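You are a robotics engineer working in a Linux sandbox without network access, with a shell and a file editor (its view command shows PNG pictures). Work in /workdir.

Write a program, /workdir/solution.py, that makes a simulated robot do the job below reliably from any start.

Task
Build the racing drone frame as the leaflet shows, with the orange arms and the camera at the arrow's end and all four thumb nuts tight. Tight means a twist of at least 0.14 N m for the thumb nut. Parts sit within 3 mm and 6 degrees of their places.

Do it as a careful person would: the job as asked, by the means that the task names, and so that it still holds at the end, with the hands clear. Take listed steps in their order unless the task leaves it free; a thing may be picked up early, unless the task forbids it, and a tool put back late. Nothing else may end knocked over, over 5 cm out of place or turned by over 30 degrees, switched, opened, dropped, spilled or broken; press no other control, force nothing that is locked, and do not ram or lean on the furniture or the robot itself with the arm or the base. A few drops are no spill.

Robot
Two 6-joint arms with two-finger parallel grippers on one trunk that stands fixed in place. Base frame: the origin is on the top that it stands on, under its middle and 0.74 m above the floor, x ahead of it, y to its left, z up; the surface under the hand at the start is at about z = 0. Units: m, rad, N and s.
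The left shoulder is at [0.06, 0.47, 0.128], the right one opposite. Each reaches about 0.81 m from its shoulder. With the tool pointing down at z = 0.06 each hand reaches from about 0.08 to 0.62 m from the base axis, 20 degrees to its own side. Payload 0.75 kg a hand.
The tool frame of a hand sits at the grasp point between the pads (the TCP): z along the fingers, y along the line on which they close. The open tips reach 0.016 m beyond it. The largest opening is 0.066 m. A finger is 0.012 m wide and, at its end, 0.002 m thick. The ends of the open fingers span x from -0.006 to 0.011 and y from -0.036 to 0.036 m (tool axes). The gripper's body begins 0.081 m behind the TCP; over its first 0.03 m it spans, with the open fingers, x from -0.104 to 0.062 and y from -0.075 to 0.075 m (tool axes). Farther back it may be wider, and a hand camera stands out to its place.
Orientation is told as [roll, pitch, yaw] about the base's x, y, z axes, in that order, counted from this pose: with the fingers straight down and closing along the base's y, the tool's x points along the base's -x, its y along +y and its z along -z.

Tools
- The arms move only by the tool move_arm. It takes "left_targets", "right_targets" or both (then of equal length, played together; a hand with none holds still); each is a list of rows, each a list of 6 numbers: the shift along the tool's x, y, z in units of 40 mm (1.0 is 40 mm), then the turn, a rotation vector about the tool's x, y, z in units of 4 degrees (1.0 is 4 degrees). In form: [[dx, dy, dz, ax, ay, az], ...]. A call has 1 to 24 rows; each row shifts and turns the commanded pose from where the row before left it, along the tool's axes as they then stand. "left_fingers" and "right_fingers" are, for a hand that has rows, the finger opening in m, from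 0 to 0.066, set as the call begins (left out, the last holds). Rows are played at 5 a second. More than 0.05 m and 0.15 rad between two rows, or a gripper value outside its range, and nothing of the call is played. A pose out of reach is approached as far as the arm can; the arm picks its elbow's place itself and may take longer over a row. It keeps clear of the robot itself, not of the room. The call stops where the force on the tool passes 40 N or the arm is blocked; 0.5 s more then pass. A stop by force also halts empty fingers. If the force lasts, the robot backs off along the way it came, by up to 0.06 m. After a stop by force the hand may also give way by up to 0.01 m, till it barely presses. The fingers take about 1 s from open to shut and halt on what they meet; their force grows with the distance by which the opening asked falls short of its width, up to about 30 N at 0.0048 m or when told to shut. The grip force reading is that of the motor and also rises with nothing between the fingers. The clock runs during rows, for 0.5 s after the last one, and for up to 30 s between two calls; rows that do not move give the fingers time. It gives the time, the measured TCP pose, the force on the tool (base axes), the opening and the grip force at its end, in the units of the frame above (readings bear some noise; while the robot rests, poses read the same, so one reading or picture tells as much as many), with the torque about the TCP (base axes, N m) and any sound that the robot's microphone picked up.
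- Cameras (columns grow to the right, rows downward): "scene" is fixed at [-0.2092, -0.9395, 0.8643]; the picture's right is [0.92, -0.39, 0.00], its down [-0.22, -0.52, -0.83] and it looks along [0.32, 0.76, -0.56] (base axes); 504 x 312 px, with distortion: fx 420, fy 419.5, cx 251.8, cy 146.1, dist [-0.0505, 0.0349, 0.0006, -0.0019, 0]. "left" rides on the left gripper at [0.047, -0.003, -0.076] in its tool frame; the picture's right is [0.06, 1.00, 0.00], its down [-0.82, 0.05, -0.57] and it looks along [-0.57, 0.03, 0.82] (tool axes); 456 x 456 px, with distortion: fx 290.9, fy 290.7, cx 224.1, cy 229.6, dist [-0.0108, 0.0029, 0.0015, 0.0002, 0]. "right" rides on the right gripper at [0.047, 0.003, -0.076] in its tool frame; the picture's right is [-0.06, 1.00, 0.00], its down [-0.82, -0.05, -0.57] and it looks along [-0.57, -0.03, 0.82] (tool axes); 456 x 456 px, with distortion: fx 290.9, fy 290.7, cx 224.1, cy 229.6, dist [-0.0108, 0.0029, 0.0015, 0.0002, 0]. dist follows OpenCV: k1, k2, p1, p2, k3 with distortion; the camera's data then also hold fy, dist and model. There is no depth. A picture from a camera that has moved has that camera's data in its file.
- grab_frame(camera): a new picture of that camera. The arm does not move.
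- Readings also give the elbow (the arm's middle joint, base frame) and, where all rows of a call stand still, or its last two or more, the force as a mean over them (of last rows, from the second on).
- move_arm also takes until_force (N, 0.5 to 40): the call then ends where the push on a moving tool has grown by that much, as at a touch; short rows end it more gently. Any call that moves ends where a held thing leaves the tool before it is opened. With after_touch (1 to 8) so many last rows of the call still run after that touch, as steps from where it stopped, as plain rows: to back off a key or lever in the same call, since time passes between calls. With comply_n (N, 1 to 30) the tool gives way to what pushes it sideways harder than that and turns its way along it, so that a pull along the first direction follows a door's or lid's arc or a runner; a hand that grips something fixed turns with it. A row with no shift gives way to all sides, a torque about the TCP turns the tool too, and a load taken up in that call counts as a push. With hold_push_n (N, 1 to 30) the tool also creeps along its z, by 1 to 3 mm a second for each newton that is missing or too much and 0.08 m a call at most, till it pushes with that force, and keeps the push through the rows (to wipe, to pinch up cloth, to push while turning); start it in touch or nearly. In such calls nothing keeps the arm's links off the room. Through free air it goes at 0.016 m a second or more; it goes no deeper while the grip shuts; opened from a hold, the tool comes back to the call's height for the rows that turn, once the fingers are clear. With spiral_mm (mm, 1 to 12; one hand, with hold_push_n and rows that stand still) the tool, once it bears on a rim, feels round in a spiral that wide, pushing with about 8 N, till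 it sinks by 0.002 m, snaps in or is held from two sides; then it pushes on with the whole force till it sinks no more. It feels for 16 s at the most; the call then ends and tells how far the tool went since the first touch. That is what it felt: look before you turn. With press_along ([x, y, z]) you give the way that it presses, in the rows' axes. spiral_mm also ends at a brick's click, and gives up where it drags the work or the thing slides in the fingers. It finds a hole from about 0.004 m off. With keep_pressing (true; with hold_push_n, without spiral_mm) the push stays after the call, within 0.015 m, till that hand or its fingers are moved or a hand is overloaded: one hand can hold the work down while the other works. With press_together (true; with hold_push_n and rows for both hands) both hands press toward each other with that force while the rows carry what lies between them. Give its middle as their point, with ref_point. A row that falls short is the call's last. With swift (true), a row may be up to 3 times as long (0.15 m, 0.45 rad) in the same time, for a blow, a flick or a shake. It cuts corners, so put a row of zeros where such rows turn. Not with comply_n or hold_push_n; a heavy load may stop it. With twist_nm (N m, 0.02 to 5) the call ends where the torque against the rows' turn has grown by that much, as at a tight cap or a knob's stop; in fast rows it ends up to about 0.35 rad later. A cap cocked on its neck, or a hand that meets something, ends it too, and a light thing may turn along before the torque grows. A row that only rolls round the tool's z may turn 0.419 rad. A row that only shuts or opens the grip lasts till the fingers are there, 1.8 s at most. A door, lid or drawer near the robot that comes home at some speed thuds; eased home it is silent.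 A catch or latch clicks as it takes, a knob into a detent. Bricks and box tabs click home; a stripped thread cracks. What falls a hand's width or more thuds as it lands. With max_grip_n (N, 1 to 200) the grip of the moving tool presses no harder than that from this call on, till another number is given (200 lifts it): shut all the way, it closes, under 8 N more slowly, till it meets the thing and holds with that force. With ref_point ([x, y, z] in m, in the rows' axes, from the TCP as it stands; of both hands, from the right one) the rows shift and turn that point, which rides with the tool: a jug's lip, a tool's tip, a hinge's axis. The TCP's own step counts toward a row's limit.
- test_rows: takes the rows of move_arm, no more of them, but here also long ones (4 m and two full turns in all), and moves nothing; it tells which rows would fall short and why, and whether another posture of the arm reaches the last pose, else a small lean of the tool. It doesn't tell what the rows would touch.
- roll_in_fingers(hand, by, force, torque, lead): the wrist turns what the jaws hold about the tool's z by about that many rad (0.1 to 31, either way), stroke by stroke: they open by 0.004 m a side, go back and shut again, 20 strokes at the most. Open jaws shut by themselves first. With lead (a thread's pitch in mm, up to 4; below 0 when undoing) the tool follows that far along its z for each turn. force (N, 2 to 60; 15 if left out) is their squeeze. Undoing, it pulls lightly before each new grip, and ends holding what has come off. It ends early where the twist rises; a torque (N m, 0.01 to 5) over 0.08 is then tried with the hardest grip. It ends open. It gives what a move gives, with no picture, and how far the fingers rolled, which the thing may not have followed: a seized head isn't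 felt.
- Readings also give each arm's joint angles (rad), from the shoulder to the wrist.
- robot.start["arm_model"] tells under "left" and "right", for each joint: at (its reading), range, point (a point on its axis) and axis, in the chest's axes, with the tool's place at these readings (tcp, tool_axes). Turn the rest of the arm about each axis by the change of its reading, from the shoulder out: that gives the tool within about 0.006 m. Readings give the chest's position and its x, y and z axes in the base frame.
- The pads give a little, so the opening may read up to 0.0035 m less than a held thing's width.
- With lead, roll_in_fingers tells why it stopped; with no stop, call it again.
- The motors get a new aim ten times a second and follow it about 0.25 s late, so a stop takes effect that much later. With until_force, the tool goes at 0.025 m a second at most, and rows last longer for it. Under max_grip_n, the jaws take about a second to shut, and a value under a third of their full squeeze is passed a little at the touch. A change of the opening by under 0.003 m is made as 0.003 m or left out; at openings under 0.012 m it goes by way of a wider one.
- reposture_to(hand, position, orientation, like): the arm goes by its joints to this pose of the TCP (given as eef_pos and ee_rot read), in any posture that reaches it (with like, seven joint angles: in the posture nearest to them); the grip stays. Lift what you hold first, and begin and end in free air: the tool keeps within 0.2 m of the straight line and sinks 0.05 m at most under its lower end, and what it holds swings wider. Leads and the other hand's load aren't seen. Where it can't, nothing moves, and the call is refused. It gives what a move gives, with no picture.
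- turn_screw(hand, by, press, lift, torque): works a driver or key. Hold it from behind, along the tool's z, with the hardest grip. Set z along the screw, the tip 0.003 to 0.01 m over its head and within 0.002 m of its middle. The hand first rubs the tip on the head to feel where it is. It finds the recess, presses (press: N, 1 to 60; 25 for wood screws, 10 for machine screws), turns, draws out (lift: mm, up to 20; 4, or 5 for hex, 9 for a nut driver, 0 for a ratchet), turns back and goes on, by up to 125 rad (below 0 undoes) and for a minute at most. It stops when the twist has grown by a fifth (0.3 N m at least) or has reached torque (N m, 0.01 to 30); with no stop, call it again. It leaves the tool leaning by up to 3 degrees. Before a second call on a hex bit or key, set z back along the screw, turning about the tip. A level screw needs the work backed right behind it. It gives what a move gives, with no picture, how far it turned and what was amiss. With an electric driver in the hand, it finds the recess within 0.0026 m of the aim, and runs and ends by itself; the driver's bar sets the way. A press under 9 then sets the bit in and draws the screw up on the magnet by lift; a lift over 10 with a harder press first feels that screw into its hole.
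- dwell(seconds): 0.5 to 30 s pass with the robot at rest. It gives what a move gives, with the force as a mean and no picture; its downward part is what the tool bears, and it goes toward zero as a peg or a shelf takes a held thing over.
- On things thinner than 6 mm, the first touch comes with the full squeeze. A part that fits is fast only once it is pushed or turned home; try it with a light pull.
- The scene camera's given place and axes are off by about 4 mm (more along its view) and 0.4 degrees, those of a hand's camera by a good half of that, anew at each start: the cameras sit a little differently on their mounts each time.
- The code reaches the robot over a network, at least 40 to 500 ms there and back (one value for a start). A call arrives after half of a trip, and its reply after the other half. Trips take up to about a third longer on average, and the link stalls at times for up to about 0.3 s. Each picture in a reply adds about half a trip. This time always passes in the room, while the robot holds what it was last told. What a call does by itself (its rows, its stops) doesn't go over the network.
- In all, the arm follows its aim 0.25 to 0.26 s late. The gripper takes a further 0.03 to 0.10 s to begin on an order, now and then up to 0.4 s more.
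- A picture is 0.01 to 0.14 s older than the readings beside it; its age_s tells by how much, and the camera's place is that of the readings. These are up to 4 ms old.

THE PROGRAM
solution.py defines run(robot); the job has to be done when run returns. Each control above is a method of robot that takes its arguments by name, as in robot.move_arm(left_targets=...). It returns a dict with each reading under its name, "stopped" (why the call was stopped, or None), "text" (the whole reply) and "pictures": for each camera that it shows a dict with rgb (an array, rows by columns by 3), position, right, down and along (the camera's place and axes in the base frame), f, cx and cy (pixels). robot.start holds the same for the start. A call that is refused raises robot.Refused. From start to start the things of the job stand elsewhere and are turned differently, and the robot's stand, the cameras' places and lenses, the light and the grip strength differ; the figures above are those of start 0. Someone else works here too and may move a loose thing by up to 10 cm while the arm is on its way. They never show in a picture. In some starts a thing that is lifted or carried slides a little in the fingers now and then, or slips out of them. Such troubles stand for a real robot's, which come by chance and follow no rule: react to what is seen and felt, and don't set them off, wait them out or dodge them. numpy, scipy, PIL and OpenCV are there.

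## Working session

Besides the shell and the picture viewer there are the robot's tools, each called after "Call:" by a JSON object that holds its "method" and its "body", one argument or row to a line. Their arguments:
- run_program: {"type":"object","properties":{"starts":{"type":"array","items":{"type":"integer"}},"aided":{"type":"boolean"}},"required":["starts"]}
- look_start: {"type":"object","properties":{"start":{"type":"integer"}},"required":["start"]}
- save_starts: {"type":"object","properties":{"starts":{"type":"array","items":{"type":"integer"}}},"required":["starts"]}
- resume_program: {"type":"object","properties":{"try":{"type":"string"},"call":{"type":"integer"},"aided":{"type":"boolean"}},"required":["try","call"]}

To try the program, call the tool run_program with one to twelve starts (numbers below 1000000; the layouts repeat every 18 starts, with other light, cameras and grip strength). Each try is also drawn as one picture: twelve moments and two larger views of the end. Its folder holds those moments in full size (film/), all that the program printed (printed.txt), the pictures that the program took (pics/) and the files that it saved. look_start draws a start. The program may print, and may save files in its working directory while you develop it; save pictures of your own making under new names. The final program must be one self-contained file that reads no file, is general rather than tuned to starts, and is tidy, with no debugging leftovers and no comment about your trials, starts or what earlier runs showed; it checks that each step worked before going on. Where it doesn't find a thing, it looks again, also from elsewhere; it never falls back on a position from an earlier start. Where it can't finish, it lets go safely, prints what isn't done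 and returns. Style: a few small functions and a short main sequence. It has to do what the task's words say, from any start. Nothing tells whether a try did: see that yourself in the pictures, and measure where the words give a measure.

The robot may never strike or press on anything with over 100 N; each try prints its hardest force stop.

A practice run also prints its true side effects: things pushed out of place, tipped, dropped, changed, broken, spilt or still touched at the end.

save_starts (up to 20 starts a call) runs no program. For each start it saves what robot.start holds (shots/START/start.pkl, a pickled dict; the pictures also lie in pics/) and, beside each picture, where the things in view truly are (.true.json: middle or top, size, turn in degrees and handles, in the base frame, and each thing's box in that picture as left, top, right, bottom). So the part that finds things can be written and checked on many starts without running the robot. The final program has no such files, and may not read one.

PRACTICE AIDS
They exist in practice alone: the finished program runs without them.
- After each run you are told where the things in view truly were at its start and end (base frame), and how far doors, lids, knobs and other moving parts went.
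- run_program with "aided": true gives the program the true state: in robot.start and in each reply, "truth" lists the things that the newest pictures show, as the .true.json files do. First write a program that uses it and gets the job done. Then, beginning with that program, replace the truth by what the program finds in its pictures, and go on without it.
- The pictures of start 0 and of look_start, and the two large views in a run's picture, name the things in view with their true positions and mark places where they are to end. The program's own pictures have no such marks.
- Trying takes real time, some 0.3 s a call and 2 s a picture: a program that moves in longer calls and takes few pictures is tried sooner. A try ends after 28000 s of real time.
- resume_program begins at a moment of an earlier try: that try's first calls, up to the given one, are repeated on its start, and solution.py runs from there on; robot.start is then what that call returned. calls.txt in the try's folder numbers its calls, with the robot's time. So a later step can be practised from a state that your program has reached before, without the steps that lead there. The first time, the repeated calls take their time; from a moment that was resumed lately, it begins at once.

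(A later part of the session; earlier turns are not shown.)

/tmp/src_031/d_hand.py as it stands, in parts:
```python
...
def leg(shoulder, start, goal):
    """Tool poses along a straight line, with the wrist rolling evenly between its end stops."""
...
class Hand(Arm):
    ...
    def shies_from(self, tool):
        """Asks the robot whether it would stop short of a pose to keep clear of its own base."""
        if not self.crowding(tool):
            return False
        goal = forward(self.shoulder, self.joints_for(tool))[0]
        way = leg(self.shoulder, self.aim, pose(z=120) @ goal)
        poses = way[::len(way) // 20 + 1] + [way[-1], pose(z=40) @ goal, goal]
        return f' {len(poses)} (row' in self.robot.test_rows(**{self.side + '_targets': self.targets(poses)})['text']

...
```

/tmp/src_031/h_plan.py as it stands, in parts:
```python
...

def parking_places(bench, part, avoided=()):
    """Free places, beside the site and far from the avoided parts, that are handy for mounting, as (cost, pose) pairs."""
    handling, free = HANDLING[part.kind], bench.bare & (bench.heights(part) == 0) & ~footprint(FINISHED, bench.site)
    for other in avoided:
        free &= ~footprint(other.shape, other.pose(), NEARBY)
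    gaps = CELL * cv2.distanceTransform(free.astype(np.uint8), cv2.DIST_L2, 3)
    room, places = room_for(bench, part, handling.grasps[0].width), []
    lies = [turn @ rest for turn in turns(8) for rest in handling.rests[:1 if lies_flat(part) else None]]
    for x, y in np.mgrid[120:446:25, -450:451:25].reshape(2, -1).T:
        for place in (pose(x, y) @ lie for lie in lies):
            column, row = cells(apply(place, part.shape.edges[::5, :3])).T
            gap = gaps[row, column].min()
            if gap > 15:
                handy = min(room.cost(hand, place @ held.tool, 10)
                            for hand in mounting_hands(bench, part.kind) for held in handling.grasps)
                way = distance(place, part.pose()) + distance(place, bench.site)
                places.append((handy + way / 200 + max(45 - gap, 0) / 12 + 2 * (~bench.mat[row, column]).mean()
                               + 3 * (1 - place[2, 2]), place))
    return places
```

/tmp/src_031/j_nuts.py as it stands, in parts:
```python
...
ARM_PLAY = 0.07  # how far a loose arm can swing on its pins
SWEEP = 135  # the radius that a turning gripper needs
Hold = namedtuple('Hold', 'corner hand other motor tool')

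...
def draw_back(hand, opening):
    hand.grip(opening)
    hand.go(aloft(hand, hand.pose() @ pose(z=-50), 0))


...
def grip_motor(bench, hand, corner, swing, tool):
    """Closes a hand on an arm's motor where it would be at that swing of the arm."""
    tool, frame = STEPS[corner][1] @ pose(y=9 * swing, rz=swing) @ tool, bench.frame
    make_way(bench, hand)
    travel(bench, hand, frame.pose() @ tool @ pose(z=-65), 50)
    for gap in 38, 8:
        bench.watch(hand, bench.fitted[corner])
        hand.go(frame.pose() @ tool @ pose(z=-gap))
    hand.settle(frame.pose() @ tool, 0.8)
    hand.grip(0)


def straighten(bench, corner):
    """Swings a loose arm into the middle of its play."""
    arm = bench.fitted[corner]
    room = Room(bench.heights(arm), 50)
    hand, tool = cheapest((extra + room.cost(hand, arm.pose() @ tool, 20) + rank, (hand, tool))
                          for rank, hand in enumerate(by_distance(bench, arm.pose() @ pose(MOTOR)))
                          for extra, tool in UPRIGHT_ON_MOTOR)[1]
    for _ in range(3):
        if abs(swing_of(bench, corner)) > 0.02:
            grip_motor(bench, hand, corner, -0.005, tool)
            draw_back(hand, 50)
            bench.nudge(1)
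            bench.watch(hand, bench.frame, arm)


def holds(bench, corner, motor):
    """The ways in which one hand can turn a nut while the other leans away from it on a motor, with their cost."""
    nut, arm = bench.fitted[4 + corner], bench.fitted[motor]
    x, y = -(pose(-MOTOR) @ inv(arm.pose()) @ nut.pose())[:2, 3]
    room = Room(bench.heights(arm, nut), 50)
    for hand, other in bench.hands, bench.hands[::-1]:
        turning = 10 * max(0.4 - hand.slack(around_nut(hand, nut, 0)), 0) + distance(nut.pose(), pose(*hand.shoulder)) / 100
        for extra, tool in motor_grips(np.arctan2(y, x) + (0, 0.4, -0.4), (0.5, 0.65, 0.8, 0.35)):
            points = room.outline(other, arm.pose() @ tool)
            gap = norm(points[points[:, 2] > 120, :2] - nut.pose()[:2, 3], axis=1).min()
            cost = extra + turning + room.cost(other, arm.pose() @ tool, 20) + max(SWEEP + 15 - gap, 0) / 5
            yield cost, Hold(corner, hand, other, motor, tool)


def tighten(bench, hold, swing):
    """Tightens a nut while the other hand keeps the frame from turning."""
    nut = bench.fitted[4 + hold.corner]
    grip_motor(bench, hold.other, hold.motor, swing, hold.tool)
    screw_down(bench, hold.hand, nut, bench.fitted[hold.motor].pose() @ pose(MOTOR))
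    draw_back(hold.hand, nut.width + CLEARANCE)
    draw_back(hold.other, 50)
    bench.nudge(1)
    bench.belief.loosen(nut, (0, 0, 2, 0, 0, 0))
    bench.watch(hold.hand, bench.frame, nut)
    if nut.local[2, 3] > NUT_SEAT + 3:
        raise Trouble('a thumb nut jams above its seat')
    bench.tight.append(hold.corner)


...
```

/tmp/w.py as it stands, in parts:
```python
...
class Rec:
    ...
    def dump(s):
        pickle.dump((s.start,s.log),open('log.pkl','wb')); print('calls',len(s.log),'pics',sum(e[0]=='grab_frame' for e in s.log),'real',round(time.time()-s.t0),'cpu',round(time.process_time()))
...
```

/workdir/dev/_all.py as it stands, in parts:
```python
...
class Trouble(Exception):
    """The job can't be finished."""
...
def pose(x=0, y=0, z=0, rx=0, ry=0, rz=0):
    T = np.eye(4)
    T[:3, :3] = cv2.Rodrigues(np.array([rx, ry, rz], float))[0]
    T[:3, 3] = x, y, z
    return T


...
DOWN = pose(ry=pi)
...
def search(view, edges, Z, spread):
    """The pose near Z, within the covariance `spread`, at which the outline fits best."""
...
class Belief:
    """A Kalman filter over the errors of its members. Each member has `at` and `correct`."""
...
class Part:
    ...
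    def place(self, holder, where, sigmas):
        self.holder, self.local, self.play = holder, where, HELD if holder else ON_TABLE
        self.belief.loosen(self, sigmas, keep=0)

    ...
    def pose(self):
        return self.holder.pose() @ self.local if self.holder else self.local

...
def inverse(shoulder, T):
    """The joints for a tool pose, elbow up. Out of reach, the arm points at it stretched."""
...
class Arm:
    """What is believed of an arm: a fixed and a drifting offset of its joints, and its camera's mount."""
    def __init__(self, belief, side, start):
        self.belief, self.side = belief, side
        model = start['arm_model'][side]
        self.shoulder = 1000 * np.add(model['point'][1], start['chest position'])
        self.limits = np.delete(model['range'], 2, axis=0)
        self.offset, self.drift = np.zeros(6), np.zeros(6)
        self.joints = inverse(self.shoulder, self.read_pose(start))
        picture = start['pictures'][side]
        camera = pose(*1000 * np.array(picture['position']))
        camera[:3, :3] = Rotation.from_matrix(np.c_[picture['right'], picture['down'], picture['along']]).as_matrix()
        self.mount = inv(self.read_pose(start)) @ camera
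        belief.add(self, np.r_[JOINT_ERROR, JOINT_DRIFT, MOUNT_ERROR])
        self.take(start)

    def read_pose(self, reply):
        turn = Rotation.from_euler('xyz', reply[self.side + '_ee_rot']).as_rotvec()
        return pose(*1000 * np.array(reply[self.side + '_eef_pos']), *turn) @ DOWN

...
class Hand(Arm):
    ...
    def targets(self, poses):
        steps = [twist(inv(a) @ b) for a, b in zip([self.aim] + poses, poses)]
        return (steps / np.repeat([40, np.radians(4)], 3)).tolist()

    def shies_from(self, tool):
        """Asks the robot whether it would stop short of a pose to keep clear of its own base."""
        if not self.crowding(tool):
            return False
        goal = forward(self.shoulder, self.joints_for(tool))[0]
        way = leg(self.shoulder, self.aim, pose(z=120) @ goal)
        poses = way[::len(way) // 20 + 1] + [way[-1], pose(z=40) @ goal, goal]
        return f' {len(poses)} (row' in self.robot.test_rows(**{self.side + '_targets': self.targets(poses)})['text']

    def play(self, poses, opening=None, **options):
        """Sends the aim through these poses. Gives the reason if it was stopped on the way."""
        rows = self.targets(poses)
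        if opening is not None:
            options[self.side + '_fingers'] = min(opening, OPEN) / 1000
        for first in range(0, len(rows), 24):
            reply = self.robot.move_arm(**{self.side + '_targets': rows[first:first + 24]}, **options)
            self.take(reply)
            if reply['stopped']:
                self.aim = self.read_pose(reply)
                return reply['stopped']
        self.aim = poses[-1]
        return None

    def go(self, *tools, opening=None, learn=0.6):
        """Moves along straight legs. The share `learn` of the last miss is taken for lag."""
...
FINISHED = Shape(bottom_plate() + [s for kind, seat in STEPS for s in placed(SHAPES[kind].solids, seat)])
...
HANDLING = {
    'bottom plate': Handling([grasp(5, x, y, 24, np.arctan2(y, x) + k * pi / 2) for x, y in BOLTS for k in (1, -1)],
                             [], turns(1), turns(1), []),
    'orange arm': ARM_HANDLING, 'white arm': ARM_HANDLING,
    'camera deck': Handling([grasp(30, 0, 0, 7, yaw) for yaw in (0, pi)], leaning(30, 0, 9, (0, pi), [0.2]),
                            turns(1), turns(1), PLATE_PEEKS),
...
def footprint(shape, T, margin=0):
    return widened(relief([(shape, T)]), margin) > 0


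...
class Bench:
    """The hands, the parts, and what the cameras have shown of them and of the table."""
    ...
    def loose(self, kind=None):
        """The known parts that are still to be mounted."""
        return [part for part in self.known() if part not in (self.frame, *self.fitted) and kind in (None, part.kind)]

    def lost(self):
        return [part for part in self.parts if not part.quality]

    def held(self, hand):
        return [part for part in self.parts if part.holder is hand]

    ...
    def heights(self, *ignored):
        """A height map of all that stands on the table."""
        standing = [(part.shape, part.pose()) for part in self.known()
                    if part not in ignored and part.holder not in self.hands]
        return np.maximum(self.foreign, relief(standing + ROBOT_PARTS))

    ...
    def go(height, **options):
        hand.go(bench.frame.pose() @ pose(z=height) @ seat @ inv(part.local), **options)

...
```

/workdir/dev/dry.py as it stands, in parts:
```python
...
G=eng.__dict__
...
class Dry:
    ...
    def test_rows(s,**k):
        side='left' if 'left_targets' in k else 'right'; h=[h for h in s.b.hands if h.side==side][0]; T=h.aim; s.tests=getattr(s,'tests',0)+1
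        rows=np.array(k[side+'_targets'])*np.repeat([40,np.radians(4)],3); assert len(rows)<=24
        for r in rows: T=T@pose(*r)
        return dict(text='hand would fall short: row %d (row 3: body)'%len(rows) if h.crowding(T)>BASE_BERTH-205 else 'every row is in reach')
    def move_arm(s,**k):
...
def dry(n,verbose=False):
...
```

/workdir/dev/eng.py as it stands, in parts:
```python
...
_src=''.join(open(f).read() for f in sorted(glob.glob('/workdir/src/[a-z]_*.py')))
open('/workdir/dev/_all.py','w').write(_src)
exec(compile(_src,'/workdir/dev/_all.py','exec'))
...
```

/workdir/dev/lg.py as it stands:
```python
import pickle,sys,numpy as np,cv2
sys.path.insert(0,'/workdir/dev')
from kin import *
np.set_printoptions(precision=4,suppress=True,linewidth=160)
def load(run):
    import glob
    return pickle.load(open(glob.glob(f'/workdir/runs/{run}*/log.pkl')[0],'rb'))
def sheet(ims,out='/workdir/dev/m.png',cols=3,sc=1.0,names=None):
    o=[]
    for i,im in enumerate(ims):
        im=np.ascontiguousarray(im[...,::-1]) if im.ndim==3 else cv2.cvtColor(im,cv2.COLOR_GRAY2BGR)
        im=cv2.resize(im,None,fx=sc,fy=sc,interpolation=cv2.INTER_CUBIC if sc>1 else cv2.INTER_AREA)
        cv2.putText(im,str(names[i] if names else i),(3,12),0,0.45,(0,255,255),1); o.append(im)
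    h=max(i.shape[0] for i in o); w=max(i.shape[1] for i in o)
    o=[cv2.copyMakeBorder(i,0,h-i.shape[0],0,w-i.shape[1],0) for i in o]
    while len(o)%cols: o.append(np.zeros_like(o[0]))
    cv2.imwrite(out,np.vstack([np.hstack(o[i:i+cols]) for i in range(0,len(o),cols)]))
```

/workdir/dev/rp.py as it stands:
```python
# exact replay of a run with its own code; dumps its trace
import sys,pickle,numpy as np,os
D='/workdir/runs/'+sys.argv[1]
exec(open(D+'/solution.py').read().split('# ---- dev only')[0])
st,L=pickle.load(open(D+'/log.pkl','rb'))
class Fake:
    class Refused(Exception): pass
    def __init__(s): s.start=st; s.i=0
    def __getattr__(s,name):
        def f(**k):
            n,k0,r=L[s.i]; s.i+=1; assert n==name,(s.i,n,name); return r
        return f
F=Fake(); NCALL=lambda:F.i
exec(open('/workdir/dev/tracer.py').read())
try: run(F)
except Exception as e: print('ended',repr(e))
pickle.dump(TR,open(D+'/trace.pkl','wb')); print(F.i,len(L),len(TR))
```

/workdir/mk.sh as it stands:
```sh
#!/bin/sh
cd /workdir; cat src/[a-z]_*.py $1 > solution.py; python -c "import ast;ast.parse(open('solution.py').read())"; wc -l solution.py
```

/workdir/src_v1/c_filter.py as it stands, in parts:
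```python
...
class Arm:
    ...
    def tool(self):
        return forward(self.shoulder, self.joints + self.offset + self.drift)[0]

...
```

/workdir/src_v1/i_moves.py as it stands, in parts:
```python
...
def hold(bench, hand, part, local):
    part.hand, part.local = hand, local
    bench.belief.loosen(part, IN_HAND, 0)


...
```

```bash
cd /workdir; export OMP_NUM_THREADS=1 OPENBLAS_NUM_THREADS=1; cat > /tmp/t16.py <<'E'
import sys; sys.path.insert(0,'/workdir/dev')
from eng import *
for run in ('037_start160','037_start1060'):
    st,L=load(run); print(run, np.round(st['arm_model']['right']['range'],2).tolist() if '160' in run else '')
    for i,(n,k,r) in enumerate(L):
        if n!='test_rows' or 'right_targets' not in k: continue
        last=next(e[2] for e in L[i::-1] if e[0]=='move_arm')
        a=Arm(Belief(),'right',st); T=a.read_pose(last); rows=np.array(k['right_targets'])*np.repeat([40,np.radians(4)],3)
        for row in rows: T=T@pose(*row)
        import re
        t=r['text']; m=re.search(r'short: (.*?) \(.*short by ([0-9.]+)',t)
        print(i,len(rows),T[:3,3].round(),inverse(a.shoulder,T).round(2),'%.0f'%norm(T[:3,3]-95*T[:3,2]-a.shoulder+(0,0,80)),m.groups() if m else 'OK')
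    del st,L
E
python /tmp/t16.py | cut -c1-150; cat /tmp/rp1.txt | tail -1
```

```text
037_start160 [[-3.05, 3.05], [-1.82, 1.22], [0.0, 0.0], [0.03, 3.11], [-3.05, 3.05], [-1.83, 2.2], [-3.05, 3.05]]
328 19 [ 181. -424.   27.] [ 0.4  -0.03  2.5  -0.02  1.25  0.01] 190 ('row 18, 19', '0.022')
329 21 [ 182. -425.   28.] [ 0.22 -0.05  2.51  0.09  1.23  0.16] 188 ('row 20, 21', '0.025')
330 20 [ 179. -424.   28.] [ 0.41 -0.21  2.6  -0.03  1.12  0.02] 176 ('row 19, 20', '0.025')
331 21 [ 179. -425.   28.] [ 0.27 -0.23  2.61  0.06  1.11  0.22] 174 ('row 20, 21', '0.027')
332 20 [ 179. -425.   21.] [ 0.41 -0.19  2.61 -0.03  1.09  0.02] 173 ('row 19, 20', '0.031')
333 21 [ 179. -426.   21.] [ 0.27 -0.2   2.62  0.06  1.07  0.21] 171 ('row 20, 21', '0.034')
334 17 [ 181. -421.   27.] [ 0.6   0.11  2.43 -0.14  1.35 -0.11] 198 ('row 16, 17', '0.022')
335 17 [ 180. -422.   27.] [ 0.58 -0.03  2.51 -0.14  1.24 -0.14] 187 ('row 16, 17', '0.025')
336 15 [ 179. -421.   26.] [ 0.8   0.08  2.48 -0.27  1.32 -0.23] 187 ('row 14, 15', '0.027')
337 16 [ 178. -422.   27.] [ 0.76 -0.07  2.56 -0.25  1.22 -0.28] 178 ('row 15, 16', '0.028')
338 18 [ 178. -424.   28.] [ 0.55 -0.21  2.61 -0.12  1.12 -0.18] 173 ('row 17, 18', '0.027')
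339 22 [ 181. -427.   28.] [ 0.05 -0.1   2.56  0.2   1.19  0.3 ] 180 ('row 21, 22', '0.025')
340 18 [ 178. -424.   21.] [ 0.55 -0.19  2.62 -0.13  1.08 -0.18] 171 ('row 17, 18', '0.033')
341 19 [ 179. -421.   26.] [ 0.8   0.08  2.48 -0.27  1.32  2.92] 187 ('row 18, 19', '0.028')
342 18 [ 179. -420.   18.] [ 0.83  0.26  2.41 -0.28  1.4   2.97] 194 ('row 17, 18', '0.035')
343 19 [ 179. -421.   19.] [ 0.8   0.11  2.49 -0.27  1.29  2.92] 185 ('row 18, 19', '0.036')
344 19 [ 183. -427.   27.] [-0.01  0.04  2.49  0.23  1.29 -2.91] 189 ('row 18, 19', '0.025')
345 14 [ 176. -421.   26.] [ 1.01  0.03  2.57 -0.39  1.26 -0.33] 171 ('row 13, 14', '0.029')
346 17 [ 176. -420.   18.] [ 1.06  0.22  2.51 -0.41  1.33  2.9 ] 175 ('row 16, 17', '0.041')
352 7 [ 185. -414.   31.] [ 0.4  -0.05  2.49  0.02  1.25 -0.03] 196 OK
037_start1060 
324 19 [ 179. -423.   28.] [ 0.4  -0.04  2.5  -0.02  1.25  0.01] 190 ('row 18, 19', '0.021')
325 21 [ 180. -424.   28.] [ 0.22 -0.06  2.52  0.1   1.24  0.15] 187 ('row 20, 21', '0.025')
326 20 [ 177. -424.   29.] [ 0.41 -0.22  2.6  -0.02  1.13  0.01] 175 ('row 19, 20', '0.024')
327 21 [ 178. -425.   29.] [ 0.27 -0.23  2.62  0.07  1.12  0.21] 173 ('row 20, 21', '0.026')
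328 20 [ 177. -424.   22.] [ 0.41 -0.19  2.61 -0.02  1.09  0.01] 172 ('row 19, 20', '0.031')
329 21 [ 178. -425.   22.] [ 0.27 -0.21  2.63  0.07  1.08  0.21] 170 ('row 20, 21', '0.034')
330 17 [ 179. -420.   27.] [ 0.6   0.11  2.43 -0.14  1.35 -0.12] 197 ('row 16, 17', '0.022')
331 17 [ 178. -421.   28.] [ 0.58 -0.04  2.51 -0.13  1.25 -0.14] 187 ('row 16, 17', '0.023')
332 15 [ 177. -419.   27.] [ 0.81  0.08  2.49 -0.26  1.32 -0.23] 187 ('row 14, 15', '0.026')
333 18 [ 176. -423.   29.] [ 0.55 -0.22  2.61 -0.11  1.12 -0.19] 173 ('row 17, 18', '0.026')
334 22 [ 180. -426.   29.] [ 0.04 -0.11  2.56  0.21  1.2   0.3 ] 179 ('row 21, 22', '0.025')
335 18 [ 176. -423.   22.] [ 0.55 -0.2   2.62 -0.12  1.09 -0.18] 170 ('row 17, 18', '0.032')
336 19 [ 177. -419.   27.] [ 0.81  0.08  2.49 -0.26  1.32  2.91] 187 ('row 18, 19', '0.028')
337 18 [ 178. -418.   19.] [ 0.84  0.25  2.41 -0.27  1.4   2.96] 194 ('row 17, 18', '0.034')
338 19 [ 177. -420.   20.] [ 0.81  0.1   2.49 -0.26  1.29  2.92] 185 ('row 18, 19', '0.036')
339 19 [ 181. -427.   28.] [-0.01  0.04  2.49  0.24  1.3  -2.91] 188 ('row 18, 19', '0.025')
340 14 [ 174. -420.   27.] [ 1.01  0.02  2.57 -0.38  1.26 -0.33] 171 ('row 13, 14', '0.027')
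341 17 [ 175. -419.   19.] [ 1.07  0.21  2.51 -0.4   1.33  2.89] 175 ('row 16, 17', '0.04')
347 10 [ 183. -410.   31.] [ 0.6   0.08  2.42 -0.1   1.35 -0.15] 204 ('row 9, 10', '0.022')
348 7 [ 184. -413.   32.] [ 0.4  -0.06  2.48  0.02  1.25 -0.03] 196 OK
```

```bash
cd /workdir; export OMP_NUM_THREADS=1 OPENBLAS_NUM_THREADS=1; cat > /tmp/t16.py <<'E'
import sys,re; sys.path.insert(0,'/workdir/dev')
from eng import *
for run in ('029_start142','037_start160','037_start1060'):
    st,L=load(run); print(run); a=Arm(Belief(),'right',st); aim=a.read_pose(st); read=aim
    for i,(n,k,r) in enumerate(L):
        if 'right_targets' not in k: continue
        rows=np.array(k['right_targets'])*np.repeat([40,np.radians(4)],3); D=np.eye(4)
        for row in rows: D=D@pose(*row)
        if n=='move_arm':
            read=a.read_pose(r); aim=read if r['stopped'] else aim@D
        else:
            t=r['text']; m=re.search(r'short: (.*?) \(.*short by ([0-9.]+)',t); q=inverse(a.shoulder,aim@D)
            if q[2]<2.53 and 0.3<q[0]<0.7: print(i,len(rows),'aim',(aim@D)[:3,3].round(),q.round(2),'read',(read@D)[:3,3].round(),inverse(a.shoulder,read@D).round(2),m.groups()[1] if m else 'OK')
            last=i
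    i0=last
    print('  next moves:',[(i,e[2].get('stopped'),re.findall(r'[^.;]*(?:reach|short|body)[^.;]*',e[2]['text'])[:1]) for i,e in enumerate(L) if i0<i<i0+8 and e[0]=='move_arm'])
    del st,L
E
python /tmp/t16.py | cut -c1-190; cat /tmp/rp1.txt | tail -1
```

```text
029_start142
347 17 aim [ 179. -414.   30.] [ 0.6   0.09  2.43 -0.11  1.35 -0.14] read [ 179. -422.   30.] [ 0.6   0.1   2.44 -0.14  1.36 -0.11] 0.021
348 19 aim [ 179. -417.   31.] [ 0.4  -0.05  2.5   0.02  1.25 -0.03] read [ 179. -425.   31.] [ 0.4  -0.05  2.5  -0.02  1.26  0.01] 0.02
349 17 aim [ 177. -415.   31.] [ 0.58 -0.06  2.51 -0.1   1.25 -0.17] read [ 177. -424.   31.] [ 0.58 -0.05  2.52 -0.13  1.26 -0.14] 0.023
372 7 aim [ 182. -415.   31.] [ 0.4  -0.05  2.49  0.02  1.25 -0.03] read [ 183. -414.   32.] [ 0.4  -0.06  2.49  0.02  1.25 -0.03] OK
  next moves: [(373, None, []), (375, None, []), (377, None, []), (378, None, []), (379, None, [])]
037_start160
328 19 aim [ 178. -417.   30.] [ 0.4  -0.05  2.5   0.02  1.25 -0.03] read [ 181. -424.   27.] [ 0.4  -0.03  2.5  -0.02  1.25  0.01] 0.022
334 17 aim [ 178. -414.   29.] [ 0.6   0.08  2.43 -0.11  1.35 -0.15] read [ 181. -421.   27.] [ 0.6   0.11  2.43 -0.14  1.35 -0.11] 0.022
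335 17 aim [ 177. -416.   30.] [ 0.58 -0.06  2.51 -0.1   1.24 -0.17] read [ 180. -422.   27.] [ 0.58 -0.03  2.51 -0.14  1.24 -0.14] 0.025
352 7 aim [ 181. -416.   31.] [ 0.4  -0.05  2.49  0.02  1.25 -0.03] read [ 185. -414.   31.] [ 0.4  -0.05  2.49  0.02  1.25 -0.03] OK
  next moves: [(353, None, []), (355, None, []), (357, None, []), (358, None, []), (359, None, [])]
037_start1060
324 19 aim [ 179. -417.   30.] [ 0.4  -0.05  2.5   0.02  1.25 -0.03] read [ 179. -423.   28.] [ 0.4  -0.04  2.5  -0.02  1.25  0.01] 0.021
330 17 aim [ 179. -414.   29.] [ 0.6   0.08  2.43 -0.11  1.35 -0.14] read [ 179. -420.   27.] [ 0.6   0.11  2.43 -0.14  1.35 -0.12] 0.022
331 17 aim [ 178. -416.   30.] [ 0.58 -0.06  2.51 -0.1   1.24 -0.17] read [ 178. -421.   28.] [ 0.58 -0.04  2.51 -0.13  1.25 -0.14] 0.023
347 10 aim [ 181. -413.   30.] [ 0.6   0.09  2.42 -0.1   1.35 -0.15] read [ 183. -410.   31.] [ 0.6   0.08  2.42 -0.1   1.35 -0.15] 0.022
348 7 aim [ 181. -415.   31.] [ 0.39 -0.05  2.49  0.02  1.25 -0.03] read [ 184. -413.   32.] [ 0.4  -0.06  2.48  0.02  1.25 -0.03] OK
  next moves: [(349, None, []), (351, None, []), (353, None, []), (354, None, []), (355, None, [])]
```

```bash
cd /workdir; cat > dev/exp_base.py <<'E'
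import pickle,re
def run(robot):
    bench=Bench(robot); hand=bench.hands[1]; out=[]
    hand.go(pose(260,-400,200)@DOWN)
    R=np.arange(230,109,-6)
    for az in (0.4,1.4,-0.3):
      for lean in (0,0.2,0.35,0.55,0.72,0.9,1.2):
        for roll in (0,1.57,2.9,-1.57):
          for z in (25,60,100):
            if az!=0.4 and z==100: continue
            def T(r): return pose(*hand.shoulder[:2],0,rz=az)@pose(r,0,z)@pose(ry=lean)@DOWN@pose(rz=roll)
            poses=[T(300)@pose(rz=-roll/2),T(290)]+[T(r) for r in R]
            t=robot.test_rows(right_targets=hand.targets(poses))['text']
            out.append((az,lean,roll,z,t))
    pickle.dump((R,out),open('base.pkl','wb')); print(len(out)); print(out[0][-1]); print(out[40][-1])
E
./mk.sh dev/exp_base.py
```

```text
1745 solution.py
```

Call:
{"method": "run_program", "body": {
  "starts": [16],
  "aided": true
}}

```text
start 16: the program ran to its end; ended at 33 s after 197 calls; force stops 0; side effects: none; picture: runs/038_start16/film.png
truly, at the start (base frame, m): bottom plate middle [0.445, -0.218, 0.025], turned 157.0 degrees; motor arm middle [0.19, 0.146, 0.021], turned 116.0 degrees; motor arm middle [0.319, 0.255, 0.021], turned -105.0 degrees; motor arm middle [0.39, 0.252, 0.021], turned -90.0 degrees; motor arm middle [0.455, 0.22, 0.021], turned 78.0 degrees; camera deck middle [0.401, -0.036, 0.011], turned -37.0 degrees; top plate middle [0.211, -0.02, 0.008], turned -60.0 degrees; spacer middle [0.176, -0.418, 0.012], turned -36.0 degrees; spacer middle [0.316, -0.14, 0.012], turned 153.0 degrees; spacer middle [0.468, -0.361, 0.012], turned 93.0 degrees; spacer middle [0.14, -0.256, 0.012], turned 77.0 degrees; thumb nut middle [0.079, -0.214, 0.007], turned -154.0 degrees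; thumb nut middle [0.293, -0.329, 0.007], turned -129.0 degrees; thumb nut middle [0.329, -0.186, 0.007], turned -129.0 degrees; thumb nut middle [0.306, -0.282, 0.007], turned -104.0 degrees; video antenna middle [0.48, -0.435, 0.023], turned -90.0 degrees
truly, at the end (base frame, m): bottom plate middle [0.445, -0.218, 0.025], turned 157.0 degrees; motor arm middle [0.19, 0.146, 0.021], turned 116.0 degrees; motor arm middle [0.319, 0.255, 0.021], turned -105.0 degrees; motor arm middle [0.39, 0.252, 0.021], turned -90.0 degrees; motor arm middle [0.455, 0.22, 0.021], turned 78.0 degrees; camera deck middle [0.401, -0.036, 0.011], turned -37.0 degrees; top plate middle [0.211, -0.02, 0.008], turned -60.0 degrees; spacer middle [0.176, -0.418, 0.012], turned -36.0 degrees; spacer middle [0.316, -0.14, 0.012], turned 153.0 degrees; spacer middle [0.468, -0.361, 0.012], turned 93.0 degrees; spacer middle [0.14, -0.256, 0.012], turned 77.0 degrees; thumb nut middle [0.079, -0.214, 0.007], turned -154.0 degrees; thumb nut middle [0.293, -0.329, 0.007], turned -129.0 degrees; thumb nut middle [0.329, -0.186, 0.007], turned -129.0 degrees; thumb nut middle [0.306, -0.282, 0.007], turned -104.0 degrees; push-on propeller middle [0.245, -0.435, 0.008], turned -84.0 degrees
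196
right hand would fall short: row 20, 21, 22, 23 (row 20: the arm would meet the robot's body; short by 0.008 m and 0.0 rad; no clear posture reaches the last pose from here)
right hand would fall short: row 17, 18, 19, 20, 21, 22, 23 (row 17: the arm would meet the robot's body; short by 0.007 m and 0.0 rad; no clear posture reaches the last pose from here)
```

```bash
cd /workdir; ./mk.sh dev/wrap.py >/dev/null; python - <<'E'
import pickle,re,collections
R,out=pickle.load(open('runs/038_start16/base.pkl','rb')); D=collections.OrderedDict()
for az,lean,roll,z,t in out:
    m=re.search(r"short: row (\d+).*?\(row \d+: ([^;]*);",t)
    if not m: s='<110'
    else:
        k=int(m.group(1))-3; s=('%d'%R[k] if k>=0 else 'XXX')+('' if 'body' in m.group(2) else '*')
    D.setdefault((az,roll,z),[]).append(s)
print('first refused radius; leans 0 .2 .35 .55 .72 .9 1.2')
for k,v in D.items(): print(k,*['%5s'%s for s in v])
print({re.search(r"\(row \d+: ([^;]*);",t).group(1)[:60] for *_,t in out if 'short' in t})
E
tail -1 /tmp/rp1.txt
```

```text
first refused radius; leans 0 .2 .35 .55 .72 .9 1.2
(0.4, 0, 25)   128   116   116   110   110   116   116
(0.4, 0, 60)   116   116   116   122   122   122   122
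(0.4, 0, 100)  <110  <110  <110  <110  <110  <110  XXX*
(0.4, 1.57, 25)   170   158   152   146   146   146   134
(0.4, 1.57, 60)   158   152   146   146   146   146   110
(0.4, 1.57, 100)   116  <110  <110  <110  <110  <110  XXX*
(0.4, 2.9, 25)   140   128   122   122   116   116   122
(0.4, 2.9, 60)   128   122   122   122   128   122   122
(0.4, 2.9, 100)  <110  <110  <110  <110  <110  <110  XXX*
(0.4, -1.57, 25)   170   158   152   146   146   140   134
(0.4, -1.57, 60)   158   152   146   146   146   146   110
(0.4, -1.57, 100)   122  <110  <110  <110  <110  <110  XXX*
(1.4, 0, 25)   128   116   110   110   110  <110   110
(1.4, 0, 60)   116   110   116   116   116   116   122
(1.4, 1.57, 25)   164   152   140   134   134   134   128
(1.4, 1.57, 60)   152   146   140   134   134   134   128
(1.4, 2.9, 25)   140   128   116   116   116   110   116
(1.4, 2.9, 60)   128   122   116   116   122   122   122
(1.4, -1.57, 25)   158   152   140   134   134   128   XXX
(1.4, -1.57, 60)   152   146   140   134   134   128   XXX
(-0.3, 0, 25)   134   122   116   116   116   116   122
(-0.3, 0, 60)   122   122   122   122   128   128   128
(-0.3, 1.57, 25)   170   158   152   146   146   146   140
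(-0.3, 1.57, 60)   164   152   152   146   146   146   134
(-0.3, 2.9, 25)   140   122   110   110   110  <110   110
(-0.3, 2.9, 60)   122   116   110   110   116   116   122
(-0.3, -1.57, 25)   170   158   152   146   146   146   140
(-0.3, -1.57, 60)   164   152   152   146   146   146   134
{"the arm would meet the robot's body", 'joint 5 at its end (1 is at the shoulder)'}
```

```bash
cd /workdir; export OMP_NUM_THREADS=1 OPENBLAS_NUM_THREADS=1; grep -n "! " -B14 -A5 runs/037_start1109/events.txt | cut -c1-190 | head -40; cat dev/tx.py | cut -c1-220
```

```text
537- 793 > straighten  3
538- 793 < swing_of 3 = 0.084
539- 793 > grip_motor  left 3 -0.005 (79.2 0.0 28.0|-3.14 0.00 0.00)
540- 795      see l white arm#3 0.752 moved -1.6 -0.2 1.9|-0 6 -6
541- 797      see l white arm#3 0.706 moved -0.4 0.1 0.6|0 2 -0
542- 802      settle 4 1.500 [0.7 0.6 1.2] [ 0.  0. -0.]
543- 806      see l white arm#3 0.780 moved -0.4 -0.1 1.0|1 2 -73
544- 806 < swing_of 3 = 0.000
545- 806 < swing_of 3 = 0.000
546- 806 > tighten  c3 left motor 1 lean 0.50 yaw 0.03 0.070
547- 806 > grip_motor  right 1 0.070 (85.4 0.2 26.4|0.04 -2.64 0.01)
548- 809      see r orange arm#2 0.961 moved 2.8 1.1 2.2|5 -3 -6
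549- 811      see r orange arm#2 0.937 moved -0.2 -0.2 0.2|-1 0 -0
550- 813      settle 1 12.876 [  0.2   2.5 -12.6] [-0.02  0.01  0.  ]
551: 813 ! grip_motor the fingers do not get to their place
552: 813 ! tighten the fingers do not get to their place
553- 813 > free_hands 
554- 815 > straighten  1
555- 815 < swing_of 1 = -0.063
556- 815 > grip_motor  right 1 -0.005 (79.2 0.0 28.0|-3.14 0.00 0.00)
557- 817      see r orange arm#2 0.946 moved -0.9 0.3 0.9|3 2 6
from lg import load
import sys,re,numpy as np
st,L=load(sys.argv[1])
for i in range(int(sys.argv[2])-1,int(sys.argv[3])):
    n,k,r=L[i]
    if n=='move_arm':
        s='left' if 'left_targets' in k else 'right'; m=re.search(r'out of reach.*',r['text'])
        print(i+1,s[0],np.round(np.array(r[s+'_eef_pos'])*1e3,1),r[s+'_force'],r[s+'_grip_width'],len(k[s+'_targets']),'q6 %.2f'%r[s+'_joint angles'][6],m.group(0)[50:150] if m else '')
    elif n=='test_rows': print(i+1,r['text'][:170])
```

```bash
cd /workdir; export OMP_NUM_THREADS=1 OPENBLAS_NUM_THREADS=1; cat dev/lie3.py | cut -c1-240; python - <<'E'
def sub(f,a,b,n=1):
    s=open('src/'+f).read(); assert s.count(a)==n,(f,a,s.count(a)); open('src/'+f,'w').write(s.replace(a,b))
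sub('d_hand.py','''        way = leg(self.shoulder, self.aim, pose(z=120) @ goal)
        poses = way[::len(way) // 20 + 1] + [way[-1], pose(z=40) @ goal, goal]
''','''        way = leg(self.shoulder, self.aim, pose(z=60) @ goal @ pose(z=-70))
        poses = way[::len(way) // 20 + 1] + [way[-1], goal @ pose(z=-70), goal]
''')
sub('h_plan.py','''def parking_places(bench, part, avoided=()):
    """Free places, beside the site and far from the avoided parts, that are handy for mounting, as (cost, pose) pairs."""
    handling, free = HANDLING[part.kind], bench.bare & (bench.heights(part) == 0) & ~footprint(FINISHED, bench.site)
''','''def next_grasps(kind, place):
    """The grasps that mount a part from an upright place, or the leaning ones that right it from another."""
    handling = HANDLING[kind]
    return handling.grasps if place[2, 2] > 0.9 else [held for held in handling.other_grasps if -0.8 < held.tool[2, 2] < -0.5]


def parking_places(bench, part, avoided=()):
    """Free places, beside the site and far from the avoided parts, that are handy to go on from, as (cost, pose) pairs."""
    handling, free = HANDLING[part.kind], bench.bare & (bench.heights(part) == 0) & ~footprint(FINISHED, bench.site)
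''')
sub('h_plan.py','for held in handling.grasps)\n                way','for held in next_grasps(part.kind, place))\n                way')
sub('h_plan.py','+ 3 * (1 - place[2, 2]), place))','+ 30 * (1 - place[2, 2]), place))')
sub('j_nuts.py','''SWEEP = 135  # the radius that a turning gripper needs
''','''ASTRIDE = 60  # an opening that clears a motor wherever its arm has swung
SWEEP = 135  # the radius that a turning gripper needs
''')
sub('j_nuts.py','pose(z=-65), 50)','pose(z=-65), ASTRIDE)')
sub('j_nuts.py','bench.heights(arm), 50)','bench.heights(arm), ASTRIDE)')
sub('j_nuts.py','bench.heights(arm, nut), 50)','bench.heights(arm, nut), ASTRIDE)')
sub('j_nuts.py','draw_back(hand, 50)','draw_back(hand, ASTRIDE)')
sub('j_nuts.py','draw_back(hold.other, 50)','draw_back(hold.other, ASTRIDE)')
E
sed -i 's/BASE_BERTH-205/BASE_BERTH-186/' dev/dry.py; tail -1 /tmp/rp1.txt
```

```text
from dry import *
import sc,re,collections
c=collections.Counter()
for side,poses,t in sc.O:
    m=re.search(r'row ([0-9, ]+)\(row',t)
    if m: rows=list(map(int,m.group(1).replace(',',' ').split())); c['body' in t,len(rows)>=6,len(rows)>6,rows[-1]==len(poses)]+=1
print(c)
st,L=load('026_start124')
class F(Dry):
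    def __init__(s): s.start=st; s.i=0
    def move_arm(s,**k): s.i+=1; assert L[s.i-1][0]=='move_arm'; return L[s.i-1][2]
    def grab_frame(s,**k): s.i+=1; assert L[s.i-1][0]=='grab_frame'; return L[s.i-1][2]
r=F(); b=r.b=Bench(r); survey(b); b.site=choose_site(b); h=b.hands[1]
p=min(b.loose(),key=lambda p:distance(p.pose(),pose(*h.shoulder))); room=room_for(b,p,12)
for tips in (10,17):
  for lean in (0,0.35,0.55,0.72,0.9,1.2,pi/2,-0.35,-0.55,-0.72,-0.9,-1.2,-pi/2):
    g=grasp(12,0,0,tips,0,lean); R=[]
    for al in turns(32):
        T=p.pose()@al@g.tool; R.append((room.cost(h,T,99),h.slack(T),BASE_BERTH-h.crowding(T),np.arctan2(*T[1::-1,2])))
    R=np.array(R); ok=R[R[:,0]<99]
    print(tips,round(lean,2),len(ok),ok[ok[:,2].argmax()].round(2) if len(ok) else '', 'free of joints',R[R[:,1]>0.1][:,2].max().round() if (R[:,1]>0.1).any() else '')
H=b.heights(p); im=cv2.applyColorMap(np.clip(H*5,0,255).astype(np.uint8),cv2.COLORMAP_JET)[:180,:200]; cv2.circle(im,tuple(map(int,cells(p.pose()[:3,3]))),2,(255,255,255),-1)
im=cv2.resize(im,None,fx=3,fy=3,interpolation=cv2.INTER_NEAREST); pic=cv2.resize(cv2.imread(glob.glob('/workdir/shots/16/pics/*scene.png')[0]),(872,540)); cv2.imwrite('m.png',np.hstack([im,pic]))
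```

```bash
cd /workdir/dev; export OMP_NUM_THREADS=1 OPENBLAS_NUM_THREADS=1; pkill -f rp.py; cat > lie4.py <<'E'
# dry runs with tipped-over parts: lie4.py seed...
from dry import *
import dry as D, io, contextlib
class Stop(Exception): pass
def halt(b): raise Stop
G['tighten_first']=halt; G['run_down']=lambda b,nut:None; G['slide_home']=lambda b:None
PP=G['place_plate']; CA=D.C; FL=G['find_lost']
def fl(b):
    if b.lost(): raise Trouble('LOST '+b.lost()[0].kind)
G['find_lost']=fl
for seed in map(int,sys.argv[1:]):
    rnd=np.random.default_rng(seed); n=seed%18; log=[]; tipped=[]
    def pp(b):
        if not tipped:
            for kind,ri in (('spacer',1),('thumb nut',1+seed%2),('white arm',1+seed%2))[:3 if seed%3==0 else 2]:
                p=rnd.choice([p for p in b.loose(kind) if abs(p.pose()[1,3]+420)>1]); H=b.heights(p)
                for _ in range(300):
                    T=pose(*p.pose()[:2,3]+rnd.uniform(-70,70,2),0,rz=rnd.uniform(-pi,pi))@HANDLING[kind].rests[ri]
                    if not H[footprint(p.shape,T,8)].any(): p.local=T; break
                tipped.append(p); log.append('%s%d@%s'%(kind[:3],ri,T[:2,3].round().astype(int).tolist()))
        PP(b)
    def ca(b,plan):
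        if plan.part in tipped or plan.part.pose()[2,2]<.9: log.append('%s:%.0f>%.0f'%(plan.part.kind[:3],plan.part.pose()[2,2]*plan.alias[2,2],plan.goal[2,2]))
        CA(b,plan)
    G['place_plate']=pp; D.C=ca; t0=time.process_time(); o=io.StringIO()
    try:
        with contextlib.redirect_stdout(o): D.dry(n)
    except Stop: pass
    print(seed,'L%d'%n,'%.0fs'%(time.process_time()-t0),*log,[l[:70] for l in o.getvalue().split('\n') if l and 'missing' not in l][:2],flush=True)
E
(timeout 540 python lie4.py $(seq 0 2 34) > /tmp/l1.txt 2>&1 &); timeout 540 python lie4.py $(seq 1 2 35) > /tmp/l2.txt 2>&1; cat /tmp/l1.txt /tmp/l2.txt | cut -c1-260
```

```text
0 L0 22s spa1@[140, -195] thu1@[368, -247] whi1@[269, 409] ['Trying again: the white arm seems to lie where no hand can take it.', 'Giving up: LOST white arm. Not done: fit the white arm, fit the camera']
2 L2 82s spa1@[385, -4] thu1@[222, -232] spa:-0>1 thu:0>1 []
4 L4 95s spa1@[372, -54] thu1@[405, -278] spa:-0>0 spa:0>1 thu:0>1 []
6 L6 111s spa1@[270, -9] thu1@[391, -190] whi1@[453, 315] whi:-0>1 spa:0>0 spa:0>1 thu:0>0 thu:0>1 []
8 L8 66s spa1@[508, -321] thu1@[283, -366] spa:-0>1 thu:0>1 []
10 L10 110s spa1@[277, 23] thu1@[602, -114] spa:-0>1 thu:0>1 []
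1 L1 103s spa1@[122, -75] thu2@[255, -228] spa:-0>0 spa:0>1 thu:-1>0 thu:0>1 []
3 L3 55s spa1@[95, -7] thu2@[170, -66] whi2@[393, 402] thu:-1>0 whi:-0>1 ['Trying again: the spacer seems to lie where no hand can take it.', 'Giving up: LOST spacer. Not done: fit the spacer, fit the top plate, f']
5 L5 75s spa1@[317, -137] thu2@[296, -298] spa:0>0 spa:0>1 thu:-1>0 thu:0>1 []
7 L7 63s spa1@[491, -56] thu2@[289, -52] thu:-1>0 spa:0>1 thu:0>1 []
9 L9 90s spa1@[280, -279] thu2@[362, -232] whi2@[504, 259] whi:-0>1 spa:0>1 thu:-1>0 thu:0>1 []
```

```bash
cd /workdir; cat mk.sh; ls src dev; wc -l src/*; ls runs | tail -5
```

```text
#!/bin/sh
cd /workdir; cat src/[a-z]_*.py $1 > solution.py; python -c "import ast;ast.parse(open('solution.py').read())"; wc -l solution.py
dev:
_all.py
aw.py
base.py
c1.py
c2.py
ck.py
cs.py
d0.txt
d1.txt
dd.py
dry.py
eng.py
eng0.py
ev.pkl
ev.py
exp.py
exp1.py
exp_base.py
fr.py
g1.py
g2.py
g3.py
g4.py
g5.py
g6.py
g_deck.pkl
g_orange.pkl
g_plate.pkl
g_top.pkl
jd.npy
jd.py
jp.py
kin.py
lagp.py
lagv.py
lay.py
layouts.py
lg.py
lie.py
lie2.py
lie3.py
lie4.py
loc.py
m.png
m1.png
m2.png
m_0.png
m_4.png
m_5.png
m_bot.png
m_cam.png
m_deck.png
m_ora.png
m_orange.png
m_plate.png
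m_small.png
m_spa.png
m_thu.png
m_top.png
mk.py
mont.py
ol.py
p1.py
p2.py
p3.py
p4.py
p5.py
pc.py
play.py
q1.py
q2.py
q3.py
q4.py
rec.py
rep.pkl
rp.py
rq.py
s1.py
s2.py
s3.py
s4.py
sa.py
sc.py
sc2.py
sc3.py
scenes0.png
scenes1.png
scenes2.png
sk.py
sn.py
sv.py
sw.py
t1.py
t10.py
t11.py
t12.py
t13.py
t14.py
t15.py
t16.py
t2.py
t3.py
t4.py
t5.py
t6.py
t7.py
t8.py
t9.py
tq.py
tracer.py
tt.py
tx.py
v1.py
v2.py
v3.py
v4.py
v5.py
v6.py
v7.py
v8.py
var_a.py
var_b.py
var_c.py
var_d.py
var_e.py
var_f.py
wb.py
wb2.py
wb3.py
wrap.py

src:
a_shapes.py
b_vision.py
c_filter.py
d_hand.py
e_steps.py
f_map.py
f_spot.py
g_bench.py
h_plan.py
i_moves.py
j_nuts.py
k_main.py
  223 src/a_shapes.py
  161 src/b_vision.py
  166 src/c_filter.py
  120 src/d_hand.py
   61 src/e_steps.py
   84 src/f_map.py
   81 src/f_spot.py
  201 src/g_bench.py
  117 src/h_plan.py
  163 src/i_moves.py
  195 src/j_nuts.py
  165 src/k_main.py
 1737 total
037_start1107
037_start1109
037_start1115
037_start160
038_start16
```

```bash
cd /workdir; diff -r /tmp/src_031 src | head -150
```

```text
diff -r /tmp/src_031/d_hand.py src/d_hand.py
61,62c61,62
<         way = leg(self.shoulder, self.aim, pose(z=120) @ goal)
<         poses = way[::len(way) // 20 + 1] + [way[-1], pose(z=40) @ goal, goal]
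---
>         way = leg(self.shoulder, self.aim, pose(z=60) @ goal @ pose(z=-70))
>         poses = way[::len(way) // 20 + 1] + [way[-1], goal @ pose(z=-70), goal]
diff -r /tmp/src_031/h_plan.py src/h_plan.py
92a93,98
> def next_grasps(kind, place):
>     """The grasps that mount a part from an upright place, or the leaning ones that right it from another."""
>     handling = HANDLING[kind]
>     return handling.grasps if place[2, 2] > 0.9 else [held for held in handling.other_grasps if -0.8 < held.tool[2, 2] < -0.5]
> 
> 
94c100
<     """Free places, beside the site and far from the avoided parts, that are handy for mounting, as (cost, pose) pairs."""
---
>     """Free places, beside the site and far from the avoided parts, that are handy to go on from, as (cost, pose) pairs."""
107c113
<                             for hand in mounting_hands(bench, part.kind) for held in handling.grasps)
---
>                             for hand in mounting_hands(bench, part.kind) for held in next_grasps(part.kind, place))
110c116
<                                + 3 * (1 - place[2, 2]), place))
---
>                                + 30 * (1 - place[2, 2]), place))
diff -r /tmp/src_031/j_nuts.py src/j_nuts.py
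9a10
> ASTRIDE = 60  # an opening that clears a motor wherever its arm has swung
126c127
<     travel(bench, hand, frame.pose() @ tool @ pose(z=-65), 50)
---
>     travel(bench, hand, frame.pose() @ tool @ pose(z=-65), ASTRIDE)
137c138
<     room = Room(bench.heights(arm), 50)
---
>     room = Room(bench.heights(arm), ASTRIDE)
144c145
<             draw_back(hand, 50)
---
>             draw_back(hand, ASTRIDE)
153c154
<     room = Room(bench.heights(arm, nut), 50)
---
>     room = Room(bench.heights(arm, nut), ASTRIDE)
169c170
<     draw_back(hold.other, 50)
---
>     draw_back(hold.other, ASTRIDE)
```

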